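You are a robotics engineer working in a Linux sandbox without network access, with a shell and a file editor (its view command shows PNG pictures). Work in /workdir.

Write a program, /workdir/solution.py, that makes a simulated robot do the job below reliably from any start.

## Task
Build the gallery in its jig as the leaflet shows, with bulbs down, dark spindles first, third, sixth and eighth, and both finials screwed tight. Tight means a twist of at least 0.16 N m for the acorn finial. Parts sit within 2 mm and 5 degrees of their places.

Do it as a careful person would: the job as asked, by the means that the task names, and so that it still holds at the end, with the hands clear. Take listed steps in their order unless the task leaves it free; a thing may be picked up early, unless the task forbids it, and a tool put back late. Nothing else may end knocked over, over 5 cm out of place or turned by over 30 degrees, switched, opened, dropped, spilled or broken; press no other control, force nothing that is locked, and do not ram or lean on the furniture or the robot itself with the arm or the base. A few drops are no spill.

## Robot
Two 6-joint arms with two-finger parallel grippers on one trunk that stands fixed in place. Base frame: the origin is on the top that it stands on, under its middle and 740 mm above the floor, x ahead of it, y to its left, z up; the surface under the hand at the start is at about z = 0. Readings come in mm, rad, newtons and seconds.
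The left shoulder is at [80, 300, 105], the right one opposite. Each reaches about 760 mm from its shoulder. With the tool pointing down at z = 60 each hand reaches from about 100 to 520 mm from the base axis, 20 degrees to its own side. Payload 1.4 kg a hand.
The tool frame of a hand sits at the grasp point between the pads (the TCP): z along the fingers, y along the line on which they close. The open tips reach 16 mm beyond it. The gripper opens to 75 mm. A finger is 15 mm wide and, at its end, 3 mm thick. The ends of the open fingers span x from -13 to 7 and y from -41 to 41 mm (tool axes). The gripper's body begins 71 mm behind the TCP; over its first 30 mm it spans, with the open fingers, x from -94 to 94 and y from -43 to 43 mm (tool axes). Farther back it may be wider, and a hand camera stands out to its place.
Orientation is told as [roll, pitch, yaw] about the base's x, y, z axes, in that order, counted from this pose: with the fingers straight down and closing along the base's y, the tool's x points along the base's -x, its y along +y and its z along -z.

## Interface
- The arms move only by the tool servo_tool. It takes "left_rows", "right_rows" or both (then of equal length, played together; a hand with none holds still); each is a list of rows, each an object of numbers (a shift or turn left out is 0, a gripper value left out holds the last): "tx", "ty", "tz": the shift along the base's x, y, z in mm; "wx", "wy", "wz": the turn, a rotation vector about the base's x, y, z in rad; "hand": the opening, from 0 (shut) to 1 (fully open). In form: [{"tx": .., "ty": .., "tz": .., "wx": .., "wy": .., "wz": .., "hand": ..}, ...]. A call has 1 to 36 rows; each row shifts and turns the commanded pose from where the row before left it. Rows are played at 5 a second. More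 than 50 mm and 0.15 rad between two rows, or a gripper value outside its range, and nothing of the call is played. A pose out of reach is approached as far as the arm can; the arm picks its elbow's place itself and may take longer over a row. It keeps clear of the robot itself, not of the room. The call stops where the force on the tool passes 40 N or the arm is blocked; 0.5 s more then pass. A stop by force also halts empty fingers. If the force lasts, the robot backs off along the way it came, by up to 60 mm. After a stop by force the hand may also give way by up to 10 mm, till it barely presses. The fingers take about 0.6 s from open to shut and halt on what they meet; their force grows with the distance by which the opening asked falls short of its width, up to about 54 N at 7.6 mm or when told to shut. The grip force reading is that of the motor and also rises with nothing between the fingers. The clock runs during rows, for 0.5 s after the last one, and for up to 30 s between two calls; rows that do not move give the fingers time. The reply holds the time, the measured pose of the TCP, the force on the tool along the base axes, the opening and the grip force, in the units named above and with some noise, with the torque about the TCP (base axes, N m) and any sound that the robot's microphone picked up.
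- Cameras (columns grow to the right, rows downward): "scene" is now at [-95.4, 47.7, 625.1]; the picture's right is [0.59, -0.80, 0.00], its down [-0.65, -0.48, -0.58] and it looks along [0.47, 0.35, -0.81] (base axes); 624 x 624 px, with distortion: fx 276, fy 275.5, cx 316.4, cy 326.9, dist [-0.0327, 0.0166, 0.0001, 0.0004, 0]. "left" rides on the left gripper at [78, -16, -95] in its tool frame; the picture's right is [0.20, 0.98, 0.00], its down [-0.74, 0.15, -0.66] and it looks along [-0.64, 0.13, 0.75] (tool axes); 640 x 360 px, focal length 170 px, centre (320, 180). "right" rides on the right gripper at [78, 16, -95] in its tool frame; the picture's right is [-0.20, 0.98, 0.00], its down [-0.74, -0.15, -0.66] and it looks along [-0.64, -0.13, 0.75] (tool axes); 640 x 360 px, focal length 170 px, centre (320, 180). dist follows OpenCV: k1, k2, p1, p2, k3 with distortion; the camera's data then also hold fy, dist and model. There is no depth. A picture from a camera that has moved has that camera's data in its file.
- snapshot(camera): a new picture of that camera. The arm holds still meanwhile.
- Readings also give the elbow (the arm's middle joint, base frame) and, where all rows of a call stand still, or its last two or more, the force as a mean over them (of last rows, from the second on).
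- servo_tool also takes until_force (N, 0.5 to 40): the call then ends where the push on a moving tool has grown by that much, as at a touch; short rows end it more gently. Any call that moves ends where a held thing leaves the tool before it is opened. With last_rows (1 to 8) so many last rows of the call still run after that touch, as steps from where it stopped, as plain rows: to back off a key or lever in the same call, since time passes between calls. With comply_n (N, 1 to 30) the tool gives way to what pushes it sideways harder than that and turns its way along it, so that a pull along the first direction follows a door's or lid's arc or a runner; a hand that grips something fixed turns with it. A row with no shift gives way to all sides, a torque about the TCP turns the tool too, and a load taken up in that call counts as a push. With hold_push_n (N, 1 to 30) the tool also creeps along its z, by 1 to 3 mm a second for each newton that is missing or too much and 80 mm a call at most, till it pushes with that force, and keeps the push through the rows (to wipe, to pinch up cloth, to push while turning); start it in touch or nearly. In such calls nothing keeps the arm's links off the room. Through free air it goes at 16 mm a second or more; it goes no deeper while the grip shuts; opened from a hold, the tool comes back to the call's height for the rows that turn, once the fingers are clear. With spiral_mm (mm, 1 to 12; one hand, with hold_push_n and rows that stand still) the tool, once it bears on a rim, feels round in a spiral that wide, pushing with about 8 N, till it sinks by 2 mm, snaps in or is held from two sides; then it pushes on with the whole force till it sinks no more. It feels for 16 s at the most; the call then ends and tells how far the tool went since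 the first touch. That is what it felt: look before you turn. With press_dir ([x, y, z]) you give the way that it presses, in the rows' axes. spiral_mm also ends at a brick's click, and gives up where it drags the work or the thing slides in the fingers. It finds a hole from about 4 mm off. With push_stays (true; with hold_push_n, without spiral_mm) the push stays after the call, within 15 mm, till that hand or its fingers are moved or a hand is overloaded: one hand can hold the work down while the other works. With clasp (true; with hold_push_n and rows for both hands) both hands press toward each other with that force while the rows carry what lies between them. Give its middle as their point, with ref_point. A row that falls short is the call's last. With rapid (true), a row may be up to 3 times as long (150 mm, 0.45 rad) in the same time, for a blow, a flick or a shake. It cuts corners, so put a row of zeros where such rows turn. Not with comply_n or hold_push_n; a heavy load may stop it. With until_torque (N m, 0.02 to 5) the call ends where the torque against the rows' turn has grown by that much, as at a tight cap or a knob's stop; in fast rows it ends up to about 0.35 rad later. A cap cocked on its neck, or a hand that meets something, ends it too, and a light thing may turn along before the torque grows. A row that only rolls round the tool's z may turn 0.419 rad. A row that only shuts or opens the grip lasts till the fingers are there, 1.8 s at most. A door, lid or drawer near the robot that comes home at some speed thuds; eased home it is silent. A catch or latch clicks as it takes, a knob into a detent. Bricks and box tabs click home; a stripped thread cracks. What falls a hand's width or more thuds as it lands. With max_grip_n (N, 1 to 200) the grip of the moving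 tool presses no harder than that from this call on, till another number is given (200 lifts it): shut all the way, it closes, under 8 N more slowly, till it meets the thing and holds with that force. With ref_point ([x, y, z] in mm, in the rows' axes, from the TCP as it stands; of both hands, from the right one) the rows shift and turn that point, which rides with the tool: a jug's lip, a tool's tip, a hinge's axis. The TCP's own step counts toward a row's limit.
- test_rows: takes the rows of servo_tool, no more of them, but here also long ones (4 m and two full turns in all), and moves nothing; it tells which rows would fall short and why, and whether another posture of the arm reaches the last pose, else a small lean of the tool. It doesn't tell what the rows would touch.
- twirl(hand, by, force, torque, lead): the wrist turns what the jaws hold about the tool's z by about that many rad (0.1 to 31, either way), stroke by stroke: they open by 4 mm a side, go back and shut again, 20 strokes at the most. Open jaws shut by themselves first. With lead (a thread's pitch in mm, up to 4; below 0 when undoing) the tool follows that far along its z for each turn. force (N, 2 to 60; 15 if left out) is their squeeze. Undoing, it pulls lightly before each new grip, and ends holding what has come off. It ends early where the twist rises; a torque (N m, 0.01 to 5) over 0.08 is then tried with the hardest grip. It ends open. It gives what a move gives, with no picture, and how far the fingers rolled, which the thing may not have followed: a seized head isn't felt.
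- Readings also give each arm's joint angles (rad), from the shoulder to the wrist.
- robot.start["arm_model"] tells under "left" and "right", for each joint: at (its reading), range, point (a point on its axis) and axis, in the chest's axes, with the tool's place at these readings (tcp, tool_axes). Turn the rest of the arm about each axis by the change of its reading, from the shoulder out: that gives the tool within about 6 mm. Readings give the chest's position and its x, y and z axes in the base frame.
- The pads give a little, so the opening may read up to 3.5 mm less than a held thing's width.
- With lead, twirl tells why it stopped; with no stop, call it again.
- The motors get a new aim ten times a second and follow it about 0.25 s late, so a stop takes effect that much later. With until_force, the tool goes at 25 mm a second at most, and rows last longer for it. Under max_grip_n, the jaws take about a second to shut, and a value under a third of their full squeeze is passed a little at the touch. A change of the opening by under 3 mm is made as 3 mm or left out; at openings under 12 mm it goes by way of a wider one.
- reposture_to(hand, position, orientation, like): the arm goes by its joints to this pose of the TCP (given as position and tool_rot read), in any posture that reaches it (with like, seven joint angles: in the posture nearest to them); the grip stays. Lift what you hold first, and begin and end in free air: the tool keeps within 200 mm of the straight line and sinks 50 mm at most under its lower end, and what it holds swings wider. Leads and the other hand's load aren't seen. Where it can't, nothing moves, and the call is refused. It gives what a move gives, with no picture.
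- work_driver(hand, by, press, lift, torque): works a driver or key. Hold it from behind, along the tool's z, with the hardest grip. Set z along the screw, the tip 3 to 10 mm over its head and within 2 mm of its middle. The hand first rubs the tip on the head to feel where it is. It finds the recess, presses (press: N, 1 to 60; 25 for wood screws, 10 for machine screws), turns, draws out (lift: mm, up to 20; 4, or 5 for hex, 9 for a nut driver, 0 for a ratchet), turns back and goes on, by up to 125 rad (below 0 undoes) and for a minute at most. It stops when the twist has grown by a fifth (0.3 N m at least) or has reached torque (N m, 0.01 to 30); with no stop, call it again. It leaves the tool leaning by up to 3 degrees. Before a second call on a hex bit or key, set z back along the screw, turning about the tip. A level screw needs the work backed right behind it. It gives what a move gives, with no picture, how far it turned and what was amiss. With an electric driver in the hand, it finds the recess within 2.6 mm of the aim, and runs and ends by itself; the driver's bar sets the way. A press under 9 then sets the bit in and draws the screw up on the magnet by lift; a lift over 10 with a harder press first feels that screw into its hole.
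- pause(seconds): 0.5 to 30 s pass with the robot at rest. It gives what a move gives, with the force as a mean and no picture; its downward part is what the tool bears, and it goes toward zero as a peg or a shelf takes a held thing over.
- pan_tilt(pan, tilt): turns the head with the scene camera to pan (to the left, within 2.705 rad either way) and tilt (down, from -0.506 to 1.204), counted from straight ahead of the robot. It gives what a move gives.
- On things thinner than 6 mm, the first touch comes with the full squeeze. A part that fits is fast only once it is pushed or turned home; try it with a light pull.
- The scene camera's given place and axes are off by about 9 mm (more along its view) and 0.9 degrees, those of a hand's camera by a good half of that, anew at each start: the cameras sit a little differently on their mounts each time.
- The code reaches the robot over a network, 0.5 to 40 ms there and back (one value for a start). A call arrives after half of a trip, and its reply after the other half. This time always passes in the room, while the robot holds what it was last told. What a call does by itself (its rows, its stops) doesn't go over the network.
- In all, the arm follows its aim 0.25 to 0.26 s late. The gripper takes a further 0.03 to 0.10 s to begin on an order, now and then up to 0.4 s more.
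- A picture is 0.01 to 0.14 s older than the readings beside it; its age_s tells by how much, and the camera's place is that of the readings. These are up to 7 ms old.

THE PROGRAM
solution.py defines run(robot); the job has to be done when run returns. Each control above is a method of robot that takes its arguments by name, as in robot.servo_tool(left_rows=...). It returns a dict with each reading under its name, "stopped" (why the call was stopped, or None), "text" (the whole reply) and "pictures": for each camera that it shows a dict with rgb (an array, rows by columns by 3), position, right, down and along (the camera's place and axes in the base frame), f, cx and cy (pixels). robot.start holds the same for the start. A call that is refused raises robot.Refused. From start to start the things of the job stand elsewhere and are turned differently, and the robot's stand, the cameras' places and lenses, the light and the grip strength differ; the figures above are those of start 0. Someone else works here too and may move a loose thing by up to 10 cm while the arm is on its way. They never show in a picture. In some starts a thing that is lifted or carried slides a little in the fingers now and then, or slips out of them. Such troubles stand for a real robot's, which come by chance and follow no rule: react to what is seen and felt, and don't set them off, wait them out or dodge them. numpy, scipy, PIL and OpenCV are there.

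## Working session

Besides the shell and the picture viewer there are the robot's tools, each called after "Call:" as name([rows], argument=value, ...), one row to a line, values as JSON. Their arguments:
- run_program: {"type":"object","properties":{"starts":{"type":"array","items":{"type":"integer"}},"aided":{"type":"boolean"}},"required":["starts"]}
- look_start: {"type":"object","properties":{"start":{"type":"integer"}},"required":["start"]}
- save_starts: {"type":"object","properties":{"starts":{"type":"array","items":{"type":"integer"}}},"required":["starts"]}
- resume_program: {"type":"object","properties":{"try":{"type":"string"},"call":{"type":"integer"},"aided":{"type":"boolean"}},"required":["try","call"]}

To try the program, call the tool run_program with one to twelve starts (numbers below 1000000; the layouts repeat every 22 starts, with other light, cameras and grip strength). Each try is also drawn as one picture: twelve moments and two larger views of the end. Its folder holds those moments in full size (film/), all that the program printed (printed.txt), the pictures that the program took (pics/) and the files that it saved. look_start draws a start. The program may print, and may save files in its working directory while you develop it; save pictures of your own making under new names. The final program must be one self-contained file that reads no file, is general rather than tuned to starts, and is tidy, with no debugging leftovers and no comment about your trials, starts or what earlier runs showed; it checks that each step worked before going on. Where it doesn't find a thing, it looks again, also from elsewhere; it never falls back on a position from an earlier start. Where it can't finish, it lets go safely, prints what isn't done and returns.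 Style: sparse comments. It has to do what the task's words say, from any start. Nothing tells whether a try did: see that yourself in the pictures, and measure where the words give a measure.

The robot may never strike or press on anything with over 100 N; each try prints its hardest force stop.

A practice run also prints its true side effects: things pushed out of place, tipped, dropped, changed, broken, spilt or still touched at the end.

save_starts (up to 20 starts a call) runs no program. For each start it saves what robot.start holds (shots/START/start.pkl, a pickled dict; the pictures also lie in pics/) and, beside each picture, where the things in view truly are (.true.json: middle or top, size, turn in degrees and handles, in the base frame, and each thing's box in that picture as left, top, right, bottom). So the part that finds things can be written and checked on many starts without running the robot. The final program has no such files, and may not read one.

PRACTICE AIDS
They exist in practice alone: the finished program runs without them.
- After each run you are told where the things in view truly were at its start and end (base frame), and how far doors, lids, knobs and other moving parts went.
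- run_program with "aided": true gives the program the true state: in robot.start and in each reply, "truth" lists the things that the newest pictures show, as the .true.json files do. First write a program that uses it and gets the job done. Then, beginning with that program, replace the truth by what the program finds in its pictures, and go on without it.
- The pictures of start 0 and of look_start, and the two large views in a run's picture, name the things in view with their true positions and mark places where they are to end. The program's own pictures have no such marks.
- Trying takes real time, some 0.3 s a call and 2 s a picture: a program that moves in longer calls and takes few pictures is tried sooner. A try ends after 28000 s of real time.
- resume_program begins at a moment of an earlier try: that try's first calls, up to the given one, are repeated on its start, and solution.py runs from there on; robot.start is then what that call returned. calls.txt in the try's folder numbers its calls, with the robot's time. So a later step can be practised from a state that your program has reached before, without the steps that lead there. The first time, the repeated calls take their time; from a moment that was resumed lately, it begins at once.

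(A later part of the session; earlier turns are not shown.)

Call:
run_program(starts=[44,45,48,55,60,61])

```text
start 44: the program ran to its end; ended at 1749 s after 969 calls; force stops 0; side effects: none; picture: runs/030_start44/film.png
truly, at the start (base frame, mm): gallery jig middle [235.0, 330.0, 18.0], turned -90.0 degrees; gallery foot rail middle [235.0, 550.0, 62.0], turned 0.0 degrees; gallery top rail middle [301.0, 618.0, 17.0], turned -172.0 degrees; end post middle [130.0, 781.0, 39.0], turned 89.0 degrees; end post middle [185.0, 735.0, 39.0], turned -179.0 degrees; dark spindle middle [130.0, 80.0, 51.0], turned -89.0 degrees; dark spindle middle [185.0, 81.0, 51.0], turned -89.0 degrees; dark spindle middle [240.0, 82.0, 51.0], turned -89.0 degrees; dark spindle middle [295.0, 83.0, 51.0], turned -89.0 degrees; pale spindle middle [132.0, 5.0, 51.0], turned -89.0 degrees; pale spindle middle [187.0, 6.0, 51.0], turned -89.0 degrees; pale spindle middle [242.0, 7.0, 51.0], turned -89.0 degrees; pale spindle middle [297.0, 8.0, 51.0], turned -89.0 degrees; acorn finial middle [353.0, 769.0, 25.0], turned 81.0 degrees; acorn finial middle [428.0, 757.0, 14.0], turned 68.0 degrees; gallery leaflet middle [525.0, 330.0, 133.0], turned -90.0 degrees
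truly, at the end (base frame, mm): gallery jig middle [238.0, 318.0, 18.0], turned -91.0 degrees; gallery foot rail middle [247.0, 317.0, 81.0], turned 89.0 degrees; gallery top rail middle [254.0, 317.0, 116.0], turned -91.0 degrees; end post middle [245.0, 190.0, 78.0], turned -47.0 degrees; dark spindle middle [247.0, 359.0, 78.0], turned 46.0 degrees; dark spindle middle [246.0, 275.0, 78.0], turned -47.0 degrees; dark spindle middle [245.0, 219.0, 78.0], turned -64.0 degrees; pale spindle middle [247.0, 387.0, 78.0], turned 70.0 degrees; pale spindle middle [246.0, 331.0, 78.0], turned -29.0 degrees; pale spindle middle [246.0, 303.0, 78.0], turned -33.0 degrees; pale spindle middle [246.0, 247.0, 78.0], turned -44.0 degrees; left gallery parts board middle [235.0, 645.0, 5.0], turned -90.0 degrees; gallery leaflet middle [525.0, 330.0, 133.0], turned -90.0 degrees
truly, parts that move: vice jaw slides from 0 (shut) to 80 (open) mm: -0 at the start, -0 to -0 on the way, -0 at the end
FAILED a finial does not get tight
done 12 t 1749.4

start 45: the program ran to its end; ended at 1279 s after 924 calls; force stops 0; side effects: none; picture: runs/030_start45/film.png
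truly, at the start (base frame, mm): gallery jig middle [335.0, 330.0, 18.0], turned -90.0 degrees; gallery foot rail middle [335.0, 550.0, 62.0], turned 0.0 degrees; gallery top rail middle [294.0, 627.0, 17.0], turned 4.0 degrees; end post middle [279.0, 749.0, 39.0], turned -148.0 degrees; end post middle [346.0, 820.0, 11.0], turned 1.0 degrees; dark spindle middle [235.0, 90.0, 51.0], turned -90.0 degrees; dark spindle middle [290.0, 90.0, 51.0], turned -90.0 degrees; dark spindle middle [345.0, 90.0, 51.0], turned -90.0 degrees; dark spindle middle [400.0, 90.0, 51.0], turned -90.0 degrees; pale spindle middle [235.0, 15.0, 51.0], turned -90.0 degrees; pale spindle middle [290.0, 15.0, 51.0], turned -90.0 degrees; pale spindle middle [345.0, 15.0, 51.0], turned -90.0 degrees; pale spindle middle [400.0, 15.0, 51.0], turned -90.0 degrees; acorn finial middle [381.0, 683.0, 25.0], turned 93.0 degrees; acorn finial middle [483.0, 766.0, 25.0], turned 1.0 degrees; gallery leaflet middle [625.0, 330.0, 133.0], turned -90.0 degrees
truly, at the end (base frame, mm): gallery jig middle [335.0, 331.0, 18.0], turned -90.0 degrees; gallery foot rail middle [335.0, 331.0, 79.0], turned 90.0 degrees; gallery top rail middle [335.0, 331.0, 114.0], turned 90.0 degrees; end post middle [336.0, 458.0, 76.0], turned -140.0 degrees; end post middle [334.0, 204.0, 76.0], turned 52.0 degrees; dark spindle middle [335.0, 429.0, 76.0], turned 47.0 degrees; dark spindle middle [335.0, 373.0, 76.0], turned -45.0 degrees; dark spindle middle [335.0, 289.0, 76.0], turned -60.0 degrees; dark spindle middle [335.0, 233.0, 76.0], turned -60.0 degrees; pale spindle middle [335.0, 401.0, 76.0], turned 42.0 degrees; pale spindle middle [335.0, 345.0, 76.0], turned -45.0 degrees; pale spindle middle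 [335.0, 317.0, 76.0], turned -45.0 degrees; pale spindle middle [335.0, 261.0, 76.0], turned -46.0 degrees; acorn finial middle [335.0, 458.0, 138.0], turned -94.0 degrees; acorn finial middle [335.0, 204.0, 138.0], turned 148.0 degrees; left gallery parts board middle [335.0, 645.0, 5.0], turned -90.0 degrees
truly, parts that move: vice jaw slides from 0 (shut) to 80 (open) mm: -0 at the start, -0 to -0 on the way, -0 at the end; vice screw bar turns from 0 (shut) to 200 (open) degrees: -0 at the start, -0 to -0 on the way, -0 at the end
done 14 t 1278.5

start 48: the program ran to its end; ended at 1187 s after 786 calls; force stops 0; side effects: none; picture: runs/030_start48/film.png
truly, at the start (base frame, mm): gallery jig middle [335.0, 330.0, 18.0], turned -90.0 degrees; gallery foot rail middle [335.0, 550.0, 62.0], turned 0.0 degrees; gallery top rail middle [335.0, 625.0, 17.0], turned 0.0 degrees; end post middle [138.0, 676.0, 11.0], turned 110.0 degrees; end post middle [361.0, 670.0, 39.0], turned 121.0 degrees; dark spindle middle [235.0, 90.0, 51.0], turned -90.0 degrees; dark spindle middle [290.0, 90.0, 51.0], turned -90.0 degrees; dark spindle middle [345.0, 90.0, 51.0], turned -90.0 degrees; dark spindle middle [400.0, 90.0, 51.0], turned -90.0 degrees; pale spindle middle [235.0, 15.0, 51.0], turned -90.0 degrees; pale spindle middle [290.0, 15.0, 51.0], turned -90.0 degrees; pale spindle middle [345.0, 15.0, 51.0], turned -90.0 degrees; pale spindle middle [400.0, 15.0, 51.0], turned -90.0 degrees; acorn finial middle [455.0, 774.0, 25.0], turned 43.0 degrees; acorn finial middle [464.0, 688.0, 25.0], turned -152.0 degrees; gallery leaflet middle [627.0, 344.0, 133.0], turned -90.0 degrees
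truly, at the end (base frame, mm): gallery jig middle [335.0, 330.0, 18.0], turned -90.0 degrees; gallery foot rail middle [335.0, 330.0, 79.0], turned 90.0 degrees; gallery top rail middle [335.0, 331.0, 114.0], turned 90.0 degrees; end post middle [336.0, 457.0, 76.0], turned -143.0 degrees; end post middle [335.0, 204.0, 76.0], turned 7.0 degrees; dark spindle middle [336.0, 428.0, 76.0], turned 44.0 degrees; dark spindle middle [335.0, 372.0, 76.0], turned -32.0 degrees; dark spindle middle [335.0, 288.0, 76.0], turned -60.0 degrees; dark spindle middle [335.0, 233.0, 76.0], turned -63.0 degrees; pale spindle middle [335.0, 400.0, 76.0], turned -16.0 degrees; pale spindle middle [335.0, 344.0, 76.0], turned -41.0 degrees; pale spindle middle [335.0, 316.0, 76.0], turned -47.0 degrees; pale spindle middle [335.0, 260.0, 76.0], turned -50.0 degrees; acorn finial middle [335.0, 203.0, 138.0], turned 176.0 degrees; acorn finial middle [335.0, 457.0, 138.0], turned 42.0 degrees; left gallery parts board middle [335.0, 645.0, 5.0], turned -90.0 degrees
truly, parts that move: vice screw bar turns from 0 (shut) to 200 (open) degrees: -0 at the start, -0 to -0 on the way, -0 at the end
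done 14 t 1187.3

start 55: the program ran to its end; ended at 1168 s after 825 calls; force stops 0; side effects: none; picture: runs/030_start55/film.png
truly, at the start (base frame, mm): gallery jig middle [355.0, 321.0, 18.0], turned 1.0 degrees; gallery foot rail middle [318.0, 516.0, 62.0], turned 0.0 degrees; gallery top rail middle [318.0, 591.0, 17.0], turned 0.0 degrees; end post middle [187.0, 736.0, 39.0], turned 29.0 degrees; end post middle [350.0, 642.0, 39.0], turned -174.0 degrees; dark spindle middle [239.0, 88.0, 51.0], turned -91.0 degrees; dark spindle middle [294.0, 87.0, 51.0], turned -91.0 degrees; dark spindle middle [349.0, 86.0, 51.0], turned -91.0 degrees; dark spindle middle [404.0, 85.0, 51.0], turned -91.0 degrees; pale spindle middle [238.0, 13.0, 51.0], turned -91.0 degrees; pale spindle middle [293.0, 12.0, 51.0], turned -91.0 degrees; pale spindle middle [348.0, 11.0, 51.0], turned -91.0 degrees; pale spindle middle [403.0, 10.0, 51.0], turned -91.0 degrees; acorn finial middle [381.0, 696.0, 25.0], turned -54.0 degrees; acorn finial middle [453.0, 648.0, 25.0], turned -85.0 degrees; gallery leaflet middle [630.0, 303.0, 133.0], turned -90.0 degrees
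truly, at the end (base frame, mm): gallery jig middle [355.0, 321.0, 18.0], turned 1.0 degrees; gallery foot rail middle [355.0, 321.0, 79.0], turned 1.0 degrees; gallery top rail middle [356.0, 321.0, 114.0], turned 1.0 degrees; end post middle [228.0, 319.0, 76.0], turned -16.0 degrees; end post middle [482.0, 323.0, 76.0], turned 131.0 degrees; dark spindle middle [453.0, 323.0, 76.0], turned -36.0 degrees; dark spindle middle [397.0, 322.0, 76.0], turned -44.0 degrees; dark spindle middle [313.0, 320.0, 76.0], turned -40.0 degrees; dark spindle middle [257.0, 319.0, 76.0], turned -50.0 degrees; pale spindle middle [425.0, 322.0, 76.0], turned -28.0 degrees; pale spindle middle [369.0, 321.0, 76.0], turned -32.0 degrees; pale spindle middle [341.0, 321.0, 76.0], turned -43.0 degrees; pale spindle middle [285.0, 320.0, 76.0], turned -35.0 degrees; acorn finial middle [482.0, 323.0, 138.0], turned 103.0 degrees; acorn finial middle [228.0, 319.0, 138.0], turned 62.0 degrees; left gallery parts board middle [317.0, 611.0, 5.0], turned -90.0 degrees
truly, parts that move: vice jaw slides from 0 (shut) to 80 (open) mm: -0 at the start, -0 to -0 on the way, -0 at the end; vice screw bar turns from 0 (shut) to 200 (open) degrees: -0 at the start, -0 to -0 on the way, -0 at the end
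done 14 t 1168.4

start 60: the program ran to its end; ended at 1114 s after 778 calls; force stops 0; side effects: none; picture: runs/030_start60/film.png
truly, at the start (base frame, mm): gallery jig middle [235.0, 330.0, 18.0], turned -90.0 degrees; gallery foot rail middle [235.0, 550.0, 62.0], turned 0.0 degrees; gallery top rail middle [235.0, 625.0, 17.0], turned 0.0 degrees; end post middle [144.0, 730.0, 39.0], turned 103.0 degrees; end post middle [268.0, 759.0, 39.0], turned 178.0 degrees; dark spindle middle [138.0, 88.0, 51.0], turned -91.0 degrees; dark spindle middle [193.0, 87.0, 51.0], turned -91.0 degrees; dark spindle middle [248.0, 86.0, 51.0], turned -91.0 degrees; dark spindle middle [303.0, 85.0, 51.0], turned -91.0 degrees; pale spindle middle [137.0, 13.0, 51.0], turned -91.0 degrees; pale spindle middle [192.0, 12.0, 51.0], turned -91.0 degrees; pale spindle middle [247.0, 11.0, 51.0], turned -91.0 degrees; pale spindle middle [302.0, 10.0, 51.0], turned -91.0 degrees; acorn finial middle [414.0, 761.0, 20.0], turned -112.0 degrees; acorn finial middle [342.0, 682.0, 25.0], turned 50.0 degrees; gallery leaflet middle [531.0, 260.0, 133.0], turned -90.0 degrees
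truly, at the end (base frame, mm): gallery jig middle [235.0, 330.0, 18.0], turned -90.0 degrees; gallery foot rail middle [235.0, 330.0, 79.0], turned 90.0 degrees; gallery top rail middle [235.0, 331.0, 114.0], turned 90.0 degrees; end post middle [236.0, 457.0, 76.0], turned 98.0 degrees; end post middle [235.0, 203.0, 76.0], turned 47.0 degrees; dark spindle middle [235.0, 428.0, 76.0], turned 54.0 degrees; dark spindle middle [235.0, 372.0, 76.0], turned -32.0 degrees; dark spindle middle [235.0, 288.0, 76.0], turned -35.0 degrees; dark spindle middle [235.0, 232.0, 76.0], turned -57.0 degrees; pale spindle middle [235.0, 400.0, 76.0], turned 45.0 degrees; pale spindle middle [235.0, 344.0, 76.0], turned -30.0 degrees; pale spindle middle [235.0, 317.0, 76.0], turned -46.0 degrees; pale spindle middle [235.0, 261.0, 76.0], turned -45.0 degrees; acorn finial middle [235.0, 203.0, 138.0], turned 44.0 degrees; acorn finial middle [235.0, 457.0, 138.0], turned -103.0 degrees; left gallery parts board middle [235.0, 645.0, 5.0], turned -90.0 degrees
truly, parts that move: vice jaw slides from 0 (shut) to 80 (open) mm: -0 at the start, -0 to -0 on the way, -0 at the end
done 14 t 1113.9

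start 61: the program ran to its end; ended at 1186 s after 835 calls; force stops 0; side effects: none; picture: runs/030_start61/film.png
truly, at the start (base frame, mm): gallery jig middle [404.0, 97.0, 18.0], turned -1.0 degrees; gallery foot rail middle [353.0, 299.0, 62.0], turned 1.0 degrees; gallery top rail middle [417.0, 538.0, 17.0], turned -172.0 degrees; end post middle [210.0, 523.0, 39.0], turned -174.0 degrees; end post middle [417.0, 373.0, 39.0], turned 31.0 degrees; dark spindle middle [284.0, -167.0, 51.0], turned -87.0 degrees; dark spindle middle [339.0, -164.0, 51.0], turned -87.0 degrees; dark spindle middle [394.0, -162.0, 51.0], turned -87.0 degrees; dark spindle middle [449.0, -159.0, 51.0], turned -87.0 degrees; pale spindle middle [288.0, -242.0, 51.0], turned -87.0 degrees; pale spindle middle [343.0, -239.0, 51.0], turned -87.0 degrees; pale spindle middle [398.0, -237.0, 51.0], turned -87.0 degrees; pale spindle middle [453.0, -234.0, 51.0], turned -87.0 degrees; acorn finial middle [463.0, 355.0, 25.0], turned 93.0 degrees; acorn finial middle [496.0, 425.0, 25.0], turned 160.0 degrees; right gallery parts board middle [388.0, -237.0, 11.0], turned -87.0 degrees
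truly, at the end (base frame, mm): gallery jig middle [404.0, 97.0, 18.0], turned -1.0 degrees; gallery foot rail middle [404.0, 97.0, 79.0], turned -1.0 degrees; gallery top rail middle [405.0, 97.0, 114.0], turned 179.0 degrees; end post middle [278.0, 100.0, 76.0], turned 112.0 degrees; end post middle [531.0, 94.0, 76.0], turned 33.0 degrees; dark spindle middle [502.0, 95.0, 76.0], turned -64.0 degrees; dark spindle middle [446.0, 96.0, 76.0], turned -60.0 degrees; dark spindle middle [362.0, 98.0, 76.0], turned -62.0 degrees; pale spindle middle [475.0, 96.0, 76.0], turned -44.0 degrees; pale spindle middle [418.0, 97.0, 76.0], turned -62.0 degrees; pale spindle middle [390.0, 97.0, 76.0], turned -58.0 degrees; pale spindle middle [334.0, 98.0, 76.0], turned -63.0 degrees; acorn finial middle [531.0, 95.0, 138.0], turned -148.0 degrees; acorn finial middle [277.0, 99.0, 138.0], turned -55.0 degrees; left gallery parts board middle [352.0, 394.0, 5.0], turned -89.0 degrees
done 14 t 1185.9
```

```bash
cd /workdir; python dev/brief.py 030
```

```text
== 030_start44
 survey  call 48 t 155 fo t0 p4 l6 m96; sp t20 p4 l5 m93; sp t10 p4 l5 m84; sp t20 p4 l5 m91; sp t10 p4 l5 m90; sp t10 p4 l5 m92; sp t10 p4 l5 m95; sp t10 p4 l5 m93; sp t20 p4 l5 m97; po t20 p21 l6 m88; po t20 p18 l5 m88; INSPECT n11 max 0.7 0.7 to t10
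  ! VERIFY top rail True 0.94
 p7 l5 m94; to t0 p7 l5 m86;
 fi t30
  ! VERIFY finial False 0.03
  ! Trying again: the finial is not where it was.
 fi t20 p3 l5 m96; left tilt 0 span 4.20
  ! Trying again: a pose is out of reach.
 left tilt 0 span 4.20
  ! Trying again: the jig had been moved.
 left tilt 0 span 4.20
  ! Trying again: the jig had been moved.
 left tilt 0 span 4.05
  ! Trying again: the jig had been moved.
 left tilt 0 span 4.20
  ! Trying again: the jig had been moved.
  ! Traceback (most recent call last):
  ! <run_path>.Trouble: a finial does not get tight

== 030_start45
 survey  call 50 t 168 fo t10 p6 l7 m95; sp t20 p5 l5 m93; sp t20 p4 l5 m89; sp t10 p4 l5 m91; sp t20 p4 l5 m87; sp t20 p5 l6 m93; sp t10 p6 l5 m91; sp t20 p4 l5 m90; sp t30 p4 l5 m96; po t30 p21 l6 m90; po~ t-60 p47 l15 m73; INSPECT n11 max 1.2 0.5 to t10 p6 l5 m83;
 fi t20 p3 l5 m92; left tilt 20 span 1.50 tw 0.22 0.28 0.40 0.49
 fi t40 p3 l5 m82; left tilt 0 span 4.05 tw 0.38 0.31 0.28 0.50 INSPECT n14 max 0.7 0.5
== 030_start48
 survey  call 54 t 195 fo t10 p7 l7 m95; sp t20 p6 l6 m93; sp t20 p4 l5 m90; sp t20 p5 l5 m94; sp t20 p4 l5 m91; sp t20 p4 l5 m92; sp t10 p4 l5 m93; sp t20 p4 l5 m87; sp t30 p4 l5 m93; po~ t50 p16 l5 m69; po t20 p24 l9 m78; INSPECT n11 max 1.0 1.0 to t10
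  ! VERIFY top rail False 0.01
  ! Trying again: the top rail is not where it was.
 to t0 p7 l5 m76;
 fi t30 p4 l6 m97; left tilt 0 span 4.05 tw 0.07 0.14 0.34 0.44
 fi t40 p3 l5 m87; left tilt 0 span 4.05 tw 0.22 0.28 0.33 0.44 INSPECT n14 max 0.9 1.0
== 030_start55
 survey  call 48 t 165 fo t10 p5 l6 m91; sp t20 p4 l5 m92; sp t20 p4 l5 m90; sp t20 p4 l5 m86; sp t20 p4 l5 m89; sp t20 p4 l5 m95; sp t10 p4 l5 m93; sp t20 p4 l5 m98; sp t20 p5 l6 m94; po t30 p21 l7 m89; po t30 p20 l5 m72; INSPECT n11 max 1.1 0.9 to t10 p7 l5 m79;
 fi t30 p5 l6 m91; left tilt 20 span 2.55 tw 0.20 0.32 0.38 0.48
 fi t20
  ! Trying again: the finial does not go in.
 p19 l21 m90; left tilt 0 span 3.30 tw 0.05 0.07 0.47 0.66 INSPECT n14 max 1.5 1.2
== 030_start60
 survey  call 56 t 187 fo t0 p5 l6 m90; sp t20 p4 l5 m91; sp t20 p4 l5 m91; sp t20 p5 l5 m95; sp t20 p4 l5 m93; sp t20 p4 l5 m91; sp t20 p4 l5 m96; sp t20 p4 l5 m94; sp t20 p4 l5 m94; po t30 p20 l5 m86; po t30 p19 l5 m75; INSPECT n11 max 0.7 0.8 to t10 p7 l5 m95;
 fi t20 p3 l5 m94; left tilt 10 span 2.55 tw 0.08 0.12 0.33 0.38
 fi~ t50 p9 l7 m79; left tilt 10 span 2.25 tw 0.09 0.20 0.32 0.39 INSPECT n14 max 1.3 1.7
== 030_start61
 survey  call 51 t 172 fo t10 p5 l6 m77; sp t40 p4 l5 m77; sp t40 p6 l5 m88; sp t40 p5 l5 m83; sp t50 p6 l5 m84; sp t50 p10 l6 m72; sp t40 p8 l7 m81; spR t30 p4 l5 m90; spR t30 p4 l5 m84; po t40 p21 l5 m79; po t20 p21 l6 m65; INSPECT n11 max 0.6 1.1 to t20 p6 l5 m86;
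 fi t40 p4 l5 m89; left tilt 40 span 1.95 tw 0.31 0.31 0.41 0.45
 fi t20 p3 l5 m87; left tilt 0 span 4.05 tw 0.30 0.29 0.38 0.51 INSPECT n14 max 1.2 0.9
```

View /workdir/runs/030_start44/film.png

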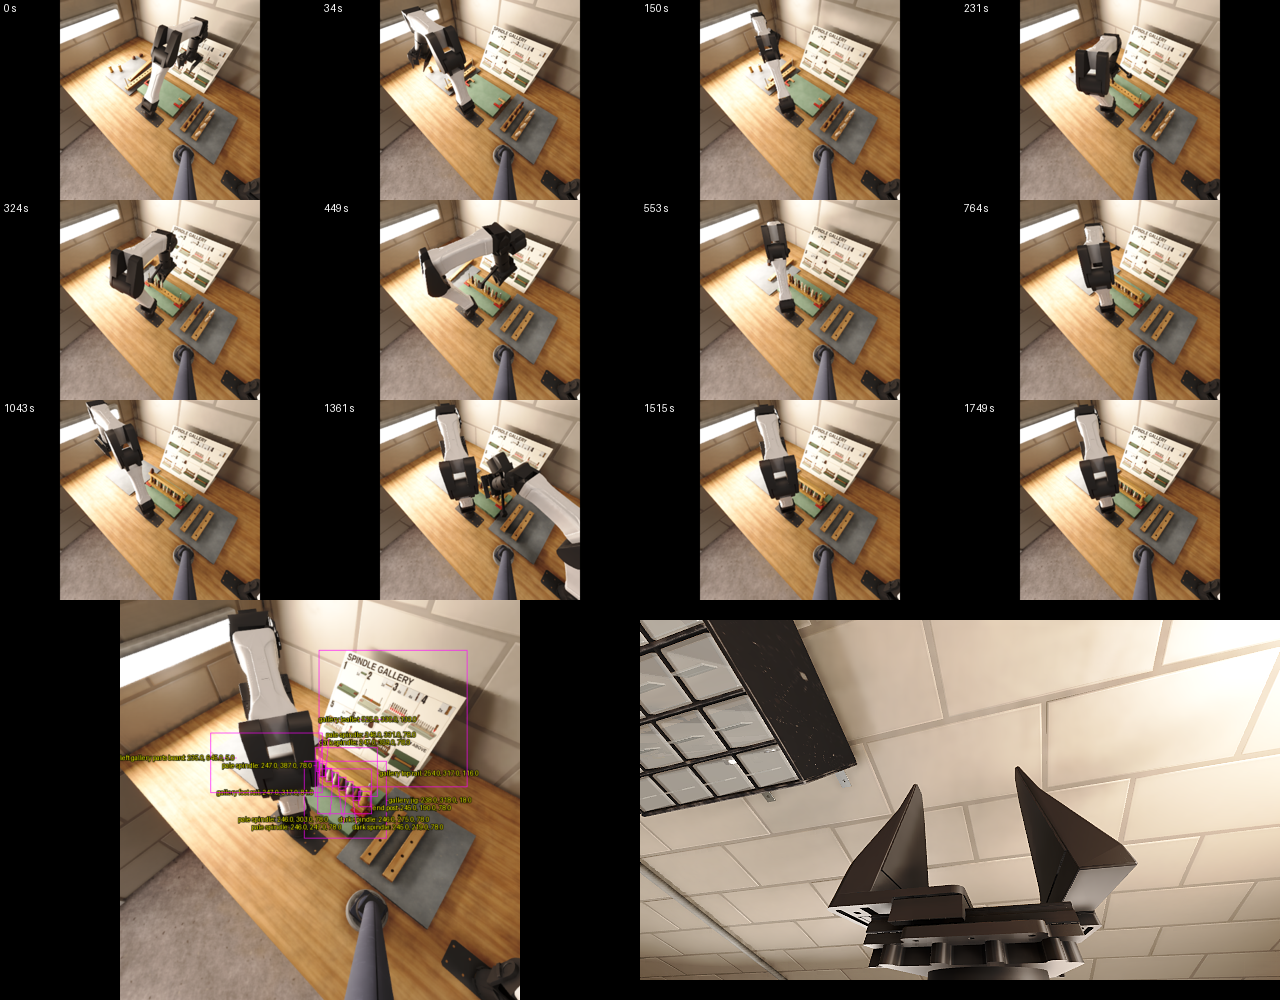

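```bash
cd /workdir; n=$(grep -n "PLAN top" runs/030_start44/log.txt | head -1 | cut -d: -f1); sed -n "$n,\$p" runs/030_start44/log.txt | cut -c1-210 | head -130
```

```text
PLAN top rail [297. 617.  17.] lean 0 left tilt 10 cost 0.0 z [ 0.17  0.02 -0.98] yz -0.00 direct 0.1s
  look 73 [380] t554 [ 0.4 -0.2  0.2  0.3 -1.  -0. ] ji67 to89 fi7 le92 bo96 
  look 74 [383] t556 [-0.1  0.   0.1  0.2 -0.7  1.2] ji77 to80 fi4 le100 bo96 
  look 75 [391] t569 [-0.   0.1 -0.1  0.9  0.4  0.7] ji100 *to92 fi92 le68 bo100 [  0.3  -0.6   1.   -2.2 -11.2  -1.4]
  look 76 [393] t570 [-0.2 -0.  -0.1  0.8 -0.2 -0.7] ji98 *to95 fi89 le67 bo100 [ 0.1 -0.   0.3  1.3 -2.4  0.1]
    press [396] to z 149.0 miss [-1.2  1.6  0.7  3.7  9.1 -5. ] F [ 2. -0.  1.] w 29.6
    press [397] to z 143.3 miss [-0.4  0.8  0.8  2.5  5.4 -5.6] F [1. 1. 1.] w 29.6
    press [398] to z 137.8 miss [-0.4  1.6  0.6  2.4  6.4 -1.5] F [ 3. -0.  1.] w 29.6
    press [399] to z 132.1 miss [-0.4  0.6  0.9  1.4  5.5 -5.7] F [0. 1. 2.] w 29.6
    press [400] to z 126.7 miss [-0.4  1.2  1.1  2.2  5.5 -2.7] F [ 1. -0.  2.] w 29.6
    press [401] to z 123.5 miss [-0.4  1.   2.1  4.2  3.4 -6. ] F [2. 0. 6.] w 29.6
    press [402] to z 126.8 miss [-0.3  1.  -0.8  4.2  3.3 -4. ] F [-2.  1. -2.] w 29.6
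  look 77 [405] t582 [-0.3 -0.1  0.1  0.2 -1.  -0.9] ji100 fo91 to94 le67 bo100 
VERIFY top rail True 0.94
LETGO top rail left -1.7 [2.03 0.7  0.  ] match 0.94
PLAN top rail [233. 329. 115.] lean 0 left tilt 0 cost 0.0 z [-0.  0. -1.] yz 0.00 direct 0.2s
  look 78 [409] t586 [ 0.1  0.4 -0.2  0.7  0.7  3.1] ji95 fo94 to69 le69 bo100 
  look 79 [411] t587 [-0.  -0.  -0.1  0.2 -0.2 -0.8] ji96 fo100 to75 le76 bo100 
  look 80 [418] t596 [ 0.2  0.3 -0.3  1.4  0.5  1.1] ji100 *to90 le74 bo100 [ 0.  -0.6 -0.  -6.3 19.2  3.3]
  look 81 [420] t597 [-0.   0.1  0.   0.   0.5  0.5] ji100 *to85 le73 bo100 [ 0.  -0.   0.  -0.1  5.1 -0.6]
    press [422] to z 146.7 miss [-0.6 -0.   1.4 -2.4  4.3 -4.4] F [2. 2. 2.] w 29.6
    press [423] to z 141.2 miss [-0.3  0.3  1.3 -2.6  2.3 -3.6] F [1. 1. 0.] w 29.6
    press [424] to z 135.6 miss [-0.2  0.1  1.4 -2.6  2.3 -4.8] F [2. 2. 0.] w 29.6
    press [425] to z 130.1 miss [-0.1 -0.   1.5 -0.7  2.2 -5. ] F [2. 2. 1.] w 29.6
    press [426] to z 124.7 miss [-0.2  0.1  1.6 -2.8  2.2 -3.1] F [-0.  1.  2.] w 29.6
    press [427] to z 121.2 miss [-0.5  0.   4.1 -3.  -2.8 -4.3] F [ 1.  2. 16.] w 29.6
    press [428] to z 125.8 miss [-0.1  0.1  0.3 -2.9  0.  -5.3] F [-2. -0. -2.] w 29.6
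  look 82 [431] t608 [-0.2 -0.1 -0.  -0.1 -0.6 -0.3] ji98 fo93 to86 le73 bo100 
LETGO top rail left -0.3 [1.83 0.46 0.  ] match 0.86
CHECKPOINT top rail call 431 t 608
PLAN finial [349. 768.  25.] lean 0 left tilt 30 cost 0.4 z [ 0.32  0.39 -0.86] yz -0.00 direct 0.1s
  look 83 [435] t614 [ 0.4 -0.2 -0.2 -0.6  0.4 -0.3] fi0 fi89 bo94 
  look 84 [438] t617 [-0.1  0.1 -0.2 -0.3  0.8  0.5] fi8 fi85 bo100 
  look 85 [440] t619 [ 1.2 -0.6  0.5 -0.8 -2.8 -1.7] fi28 fi95 le59 bo100 
  look 86 [442] t623 [-0.7  0.5 -0.2 -0.1  1.7  1.6] fi3 fi88 bo46 
VERIFY finial False 0.03
Trying again: the finial is not where it was.
  look 87 [444] t628 [ 0.9  0.   0.6  3.1 -1.7 -5.7] fi95 le90 bo91 
  look 88 [446] t630 [ 0.2 -0.1  0.1 -0.1 -0.6 -0.4] fi88 bo96 
  look 89 [448] t633 [-0.2  0.1 -0.2 -0.5  1.5  0.1] fi85 bo100 
  look 90 [450] t634 [-0.2  0.1 -0.2 -0.4  0.9  0.4] fi85 bo86 
PICK finial [269. 738.  25.] axis [-0.  0.  1.] lean 0 rating 0.93 99 95 94 94 6.3s
  look 91 [452] t644 [ 0.3 -0.2 -0.1 -0.9 -0.3  0.6] fi84 le52 bo97 
  look 92 [454] t646 [ 0.1 -0.  -0.1 -0.3 -0.4  0.5] fi81 bo91 
  look 93 [456] t649 [-0.  -0.1 -0.2 -0.7  1.2 -0.7] fi91 bo73 
PICK finial [269. 738.  25.] axis [-0.01  0.    1.  ] lean 0 rating 0.93 99 95 94 95 94 92 90 6.1s
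PLAN finial [269. 738.  25.] lean 0 left tilt 20 cost 0.2 z [ 0.18  0.29 -0.94] yz -0.01 direct 0.1s
  look 94 [459] t658 [ 0.2 -0.2 -0.2 -1.   1.1 -0.9] fi97 fi89 bo100 
  look 95 [461] t660 [ 0.3 -0.   0.4  1.  -0.4 -0.6] fi87 fi91 bo100 
  look 96 [468] t669 [ 0.5  0.2  0.2 -0.2  0.4  3. ] ji90 fo67 to79 po59 *fi92 fi93 sp82 sp100 le100 bo100 [-1.7 -0.  -1.2 -1.5  5.4  0.5]
  look 97 [470] t670 [ 0.1 -0.  -0.1  0.   0.3 -0.9] ji92 fo93 to87 po67 *fi98 fi95 sp80 sp92 le100 bo100 [ 0.1  0.  -0.3  0.1 -1.7 -0. ]
    press [473] to z 146.1 miss [-1.4  0.6  0.5 -5.   6.3 -5.1] F [3. 3. 1.] w 26.2
    press [474] to z 142.6 miss [-1.2  0.4  3.1  3.2 -2.6 -5.1] F [-1.  1. 11.] w 26.2
    press [475] to z 147.0 miss [-1.5  0.9 -0.7 -1.5 -0.3 -3.9] F [-2. -1. -3.] w 26.2
  look 98 [478] t678 [ 0.7  0.1 -0.2  0.3  0.7  0.5] ji83 to83 po66 fi96 fi94 sp87 sp76 le97 bo100 
LETGO finial left -0.7 [0.09 0.71 0.01] match 0.96
STROKE left tilt 0 span 4.20
  look 99 [482] t686 [-0.1  0.5 -1.   0.2  1.8  3. ] ji79 fo74 to67 po69 po85 fi80 st96 sp84 sp98 sp86 sp83 sp90 sp84 sp66 sp92 bo64 
  look 100 [484] t688 [-0.2  0.2 -0.2  0.2  1.   1. ] ji73 fo76 to82 po51 po78 fi88 st96 sp86 sp95 sp71 sp96 sp81 sp96 sp89 sp87 bo56 
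   screw [487] budget 56.43 az 6.22 twist 0.040 prev excess 0.000 z 6.11 lift -0.5 [-0.6  0.6  3.1] 26.2
   screw [488] budget 55.03 az 4.82 twist 0.081 prev excess -0.060 z 5.88 lift -0.4 [-0.5 -1.3  2.2] 26.2
   screw [489] budget 53.63 az 3.42 twist 0.070 prev excess -0.019 z 5.66 lift -0.4 [ 2.6 -1.2  6. ] 26.2
  look 101 [492] t707 [ 0.  -0.3 -0.9  0.9  2.6 -2.1] ji77 fo75 to78 po75 po80 fi93 st95 sp83 sp91 sp72 sp99 sp80 sp89 sp85 sp88 bo55 
   screw [495] budget 52.23 az 6.22 twist 0.092 prev excess -0.030 z 5.48 lift -0.5 [-2.5 -1.8  0.5] 25.8
   screw [496] budget 50.83 az 4.82 twist 0.060 prev excess 0.052 z 5.26 lift -0.6 [1.6 1.3 4. ] 25.8
   screw [497] budget 49.43 az 3.42 twist 0.088 prev excess -0.021 z 5.04 lift -0.5 [2.2 1.6 0.6] 25.8
  look 102 [500] t725 [-0.2 -0.4 -0.6  1.3  1.3  0.5] ji83 fo72 to76 po72 po68 fi93 st95 sp96 sp98 sp68 sp93 sp79 sp95 sp85 sp88 bo72 
   screw [503] budget 48.03 az 6.22 twist 0.080 prev excess 0.019 z 4.95 lift -0.5 [-2.6 -0.9 -0.6] 27.0
   screw [504] budget 46.63 az 4.82 twist 0.049 prev excess 0.014 z 4.73 lift -0.7 [1.6 1.4 3.8] 27.0
   screw [505] budget 45.23 az 3.42 twist 0.070 prev excess -0.021 z 4.51 lift -0.6 [2.4 1.5 1.4] 27.0
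  look 103 [508] t744 [-0.4 -0.7 -0.9  1.3  2.2  0.3] ji75 fo68 to81 po76 po70 fi87 st97 sp93 sp100 sp75 sp99 sp84 sp92 sp90 sp95 bo77 
   screw [511] budget 43.83 az 6.22 twist 0.052 prev excess -0.009 z 4.37 lift -0.5 [-1.6 -1.6  0.4] 26.2
   screw [512] budget 42.43 az 4.82 twist 0.100 prev excess -0.028 z 4.15 lift -0.6 [-1.3 -0.3  2.3] 26.2
   screw [513] budget 41.03 az 3.42 twist 0.059 prev excess 0.041 z 3.93 lift -0.6 [1.6 0.  5. ] 25.8
  look 104 [516] t762 [-0.3 -0.7 -0.5  0.8  1.9 -1.4] ji79 fo72 to78 po80 po73 fi71 st95 sp83 sp95 sp70 sp99 sp88 sp88 sp79 sp90 bo86 
   screw [519] budget 39.63 az 6.22 twist 0.060 prev excess -0.011 z 3.99 lift -0.5 [-0.5  0.8  4.5] 25.8
   screw [520] budget 38.23 az 4.82 twist 0.080 prev excess -0.006 z 3.77 lift -0.3 [ 0.9 -0.2  3.2] 25.8
   screw [521] budget 36.83 az 3.42 twist 0.050 prev excess 0.010 z 3.55 lift -0.2 [1.4 1.  1.4] 25.8
  look 105 [524] t781 [-0.3 -0.4 -0.5  0.6  1.4  0.6] ji76 fo75 to81 po80 po82 fi71 st96 sp79 sp89 sp72 sp99 sp88 sp91 sp90 sp93 bo57 
   screw [527] budget 35.43 az 6.22 twist 0.050 prev excess -0.020 z 3.43 lift -0.5 [-0.3  0.   2.9] 27.0
   screw [528] budget 34.03 az 4.82 twist 0.088 prev excess -0.010 z 3.21 lift -0.4 [4.2 3.6 7.1] 27.0
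   screw [529] budget 32.63 az 3.42 twist 0.059 prev excess 0.009 z 2.99 lift -0.0 [1.9 1.4 3.9] 27.0
  look 106 [532] t799 [-0.4 -0.3 -0.3  1.1  1.   0.7] ji78 fo73 to79 po80 po91 fi79 st97 sp79 sp100 sp85 sp99 sp88 sp95 sp79 sp90 bo76 
   screw [535] budget 31.23 az 6.22 twist 0.071 prev excess -0.010 z 2.91 lift -0.5 [1.1 3.2 5.1] 26.2
   screw [536] budget 30.95 az 5.94 twist 0.080 prev excess 0.015 z 2.86 lift -0.3 [1.2 3.1 4.8] 26.2
   screw [537] budget 30.67 az 5.66 twist 0.061 prev excess 0.024 z 2.82 lift -0.0 [1.  1.5 2. ] 26.2
   screw [538] budget 30.39 az 5.38 twist 0.080 prev excess -0.004 z 2.77 lift -0.0 [2.5 1.7 1.5] 25.8
   screw [539] budget 30.11 az 5.10 twist 0.061 prev excess 0.016 z 2.73 lift -0.1 [2.4 2.4 1.8] 25.8
   screw [540] budget 29.83 az 4.82 twist 0.100 prev excess -0.019 z 2.68 lift -0.1 [2.1 2.9 1.9] 25.8
   screw [541] budget 29.55 az 4.54 twist 0.070 prev excess 0.020 z 2.64 lift -0.1 [2.7 2.5 2.5] 25.8
   screw [542] budget 29.27 az 4.26 twist 0.079 prev excess -0.010 z 2.59 lift -0.1 [3.1 1.1 2.4] 25.8
   screw [543] budget 28.99 az 3.98 twist 0.068 prev excess 0.014 z 2.55 lift -0.0 [2.8 2.6 5.6] 25.8
   screw [544] budget 28.71 az 3.70 twist 0.079 prev excess 0.003 z 2.50 lift 0.3 [2.  2.8 2.2] 25.8
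   screw [545] budget 28.43 az 3.42 twist 0.090 prev excess 0.015 z 2.46 lift 0.3 [ 0.  -0.7 -0.1] 25.8
  look 107 [548] t822 [-0.4 -0.2 -0.5  0.1  1.9 -0.5] ji76 fo72 to78 po86 po84 fi90 st93 sp87 sp94 sp84 sp99 sp92 sp91 sp79 sp78 bo66 
   screw [551] budget 28.15 az 7.34 twist 0.039 prev excess 0.025 z 2.45 lift -0.5 [-1.3 -1.9  0.1] 26.2
   screw [552] budget 27.87 az 7.06 twist 0.060 prev excess -0.031 z 2.41 lift -0.7 [-0.9 -2.3  0.4] 26.2
   screw [553] budget 27.59 az 6.78 twist 0.030 prev excess -0.010 z 2.36 lift -0.8 [-1.6 -1.7  2.6] 25.8
   screw [554] budget 27.31 az 6.50 twist 0.059 prev excess -0.040 z 2.32 lift -0.7 [-2.1 -2.4  1.8] 25.8
   screw [555] budget 27.03 az 6.22 twist 0.050 prev excess -0.001 z 2.27 lift -0.7 [-1.8 -2.8  1.1] 25.8
   screw [556] budget 26.75 az 5.94 twist 0.078 prev excess -0.015 z 2.23 lift -0.8 [-2.2 -0.5  2.3] 25.8
   screw [557] budget 26.47 az 5.66 twist 0.072 prev excess 0.018 z 2.18 lift -0.8 [2.  3.4 5.2] 25.8
   screw [558] budget 26.19 az 5.38 twist 0.051 prev excess -0.008 z 2.14 lift -0.5 [1.5 1.4 6.4] 25.8
   screw [559] budget 25.91 az 5.10 twist 0.022 prev excess -0.010 z 2.10 lift -0.2 [2.6 1.7 3.4] 25.8
   screw [560] budget 25.63 az 4.82 twist 0.032 prev excess -0.058 z 2.05 lift -0.1 [2.  2.5 2.4] 25.8
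   screw [561] budget 25.35 az 4.54 twist 0.050 prev excess -0.048 z 2.01 lift -0.0 [0.8 3.1 0.8] 25.8
   screw [562] budget 25.07 az 4.26 twist 0.041 prev excess -0.029 z 1.96 lift -0.1 [1.6 2.5 2. ] 25.8
   screw [563] budget 24.79 az 3.98 twist 0.059 prev excess -0.029 z 1.92 lift -0.1 [-0.1  1.9  0.7] 25.8
   screw [564] budget 24.51 az 3.70 twist 0.129 prev excess -0.019 z 1.87 lift -0.2 [3.5 1.9 2.4] 25.8
   screw [565] budget 24.23 az 3.42 twist 0.030 prev excess 0.059 z 1.83 lift -0.2 [ 0.4 -0.3 -0.3] 25.8
  look 108 [568] t847 [-0.3 -0.1 -0.3  1.2  0.9  0.4] ji79 fo76 to81 po70 po79 fi88 st94 sp83 sp93 sp89 sp99 sp83 sp91 sp95 sp100 bo59 
   screw [571] budget 23.95 az 7.34 twist 0.071 prev excess -0.040 z 1.87 lift -0.5 [1.3 1.7 1.6] 27.0
   screw [572] budget 23.67 az 7.06 twist 0.040 prev excess 0.021 z 1.83 lift -0.5 [0.9 0.3 4.6] 27.0
   screw [573] budget 23.39 az 6.78 twist 0.070 prev excess 0.001 z 1.78 lift -0.3 [-2.7 -1.4 -0.3] 27.0
   screw [574] budget 23.11 az 6.50 twist 0.069 prev excess 0.011 z 1.74 lift -0.5 [-1.6 -1.6 -0.6] 27.0
   screw [575] budget 22.83 az 6.22 twist 0.059 prev excess 0.014 z 1.69 lift -0.7 [-2.4 -1.7  1.8] 27.0
   screw [576] budget 22.55 az 5.94 twist 0.048 prev excess -0.001 z 1.65 lift -0.7 [-3.3 -2.2  1.8] 27.0
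   screw [577] budget 22.27 az 5.66 twist 0.139 prev excess -0.018 z 1.60 lift -0.7 [-1.1  0.9  2.6] 27.0
   screw [578] budget 21.99 az 5.38 twist 0.172 prev excess 0.064 z 1.56 lift -0.7 [2.1 3.4 6.5] 27.0
   screw [579] budget 21.87 az 5.26 twist 0.180 prev excess 0.111 z 1.54 lift -0.3 [-0.8  2.9  0.9] 27.0
   screw [580] budget 21.75 az 5.14 twist 0.131 prev excess 0.124 z 1.52 lift -0.4 [1.5 3.8 6.1] 27.0
   screw [581] budget 21.63 az 5.02 twist 0.164 prev excess 0.075 z 1.50 lift -0.1 [2.8 5.2 6. ] 27.0
   screw [582] budget 21.51 az 4.90 twist 0.151 prev excess 0.094 z 1.48 lift 0.2 [0.3 1.8 0.3] 27.0
   screw [583] budget 21.39 az 4.78 twist 0.059 prev excess 0.081 z 1.46 lift 0.1 [-1.3 -1.4  0. ] 27.0
   screw [584] budget 21.11 az 4.50 twist 0.139 prev excess -0.016 z 1.42 lift -0.1 [-1.1  0.4  0. ] 27.0
   screw [585] budget 20.99 az 4.38 twist 0.100 prev excess 0.079 z 1.40 lift -0.2 [0.3 0.7 3. ] 27.0
   screw [586] budget 20.71 az 4.10 twist 0.070 prev excess 0.040 z 1.36 lift -0.2 [2.8 1.7 2.3] 27.0
   screw [587] budget 20.43 az 3.82 twist 0.091 prev excess 0.007 z 1.31 lift -0.1 [2.6 2.  4.4] 27.0
   screw [588] budget 20.15 az 3.54 twist 0.080 prev excess 0.017 z 1.27 lift 0.1 [3.7 4.2 2.2] 27.0
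   screw [589] budget 20.03 az 3.42 twist 0.081 prev excess 0.011 z 1.25 lift 0.1 [2.4 2.2 1.2] 27.0
```

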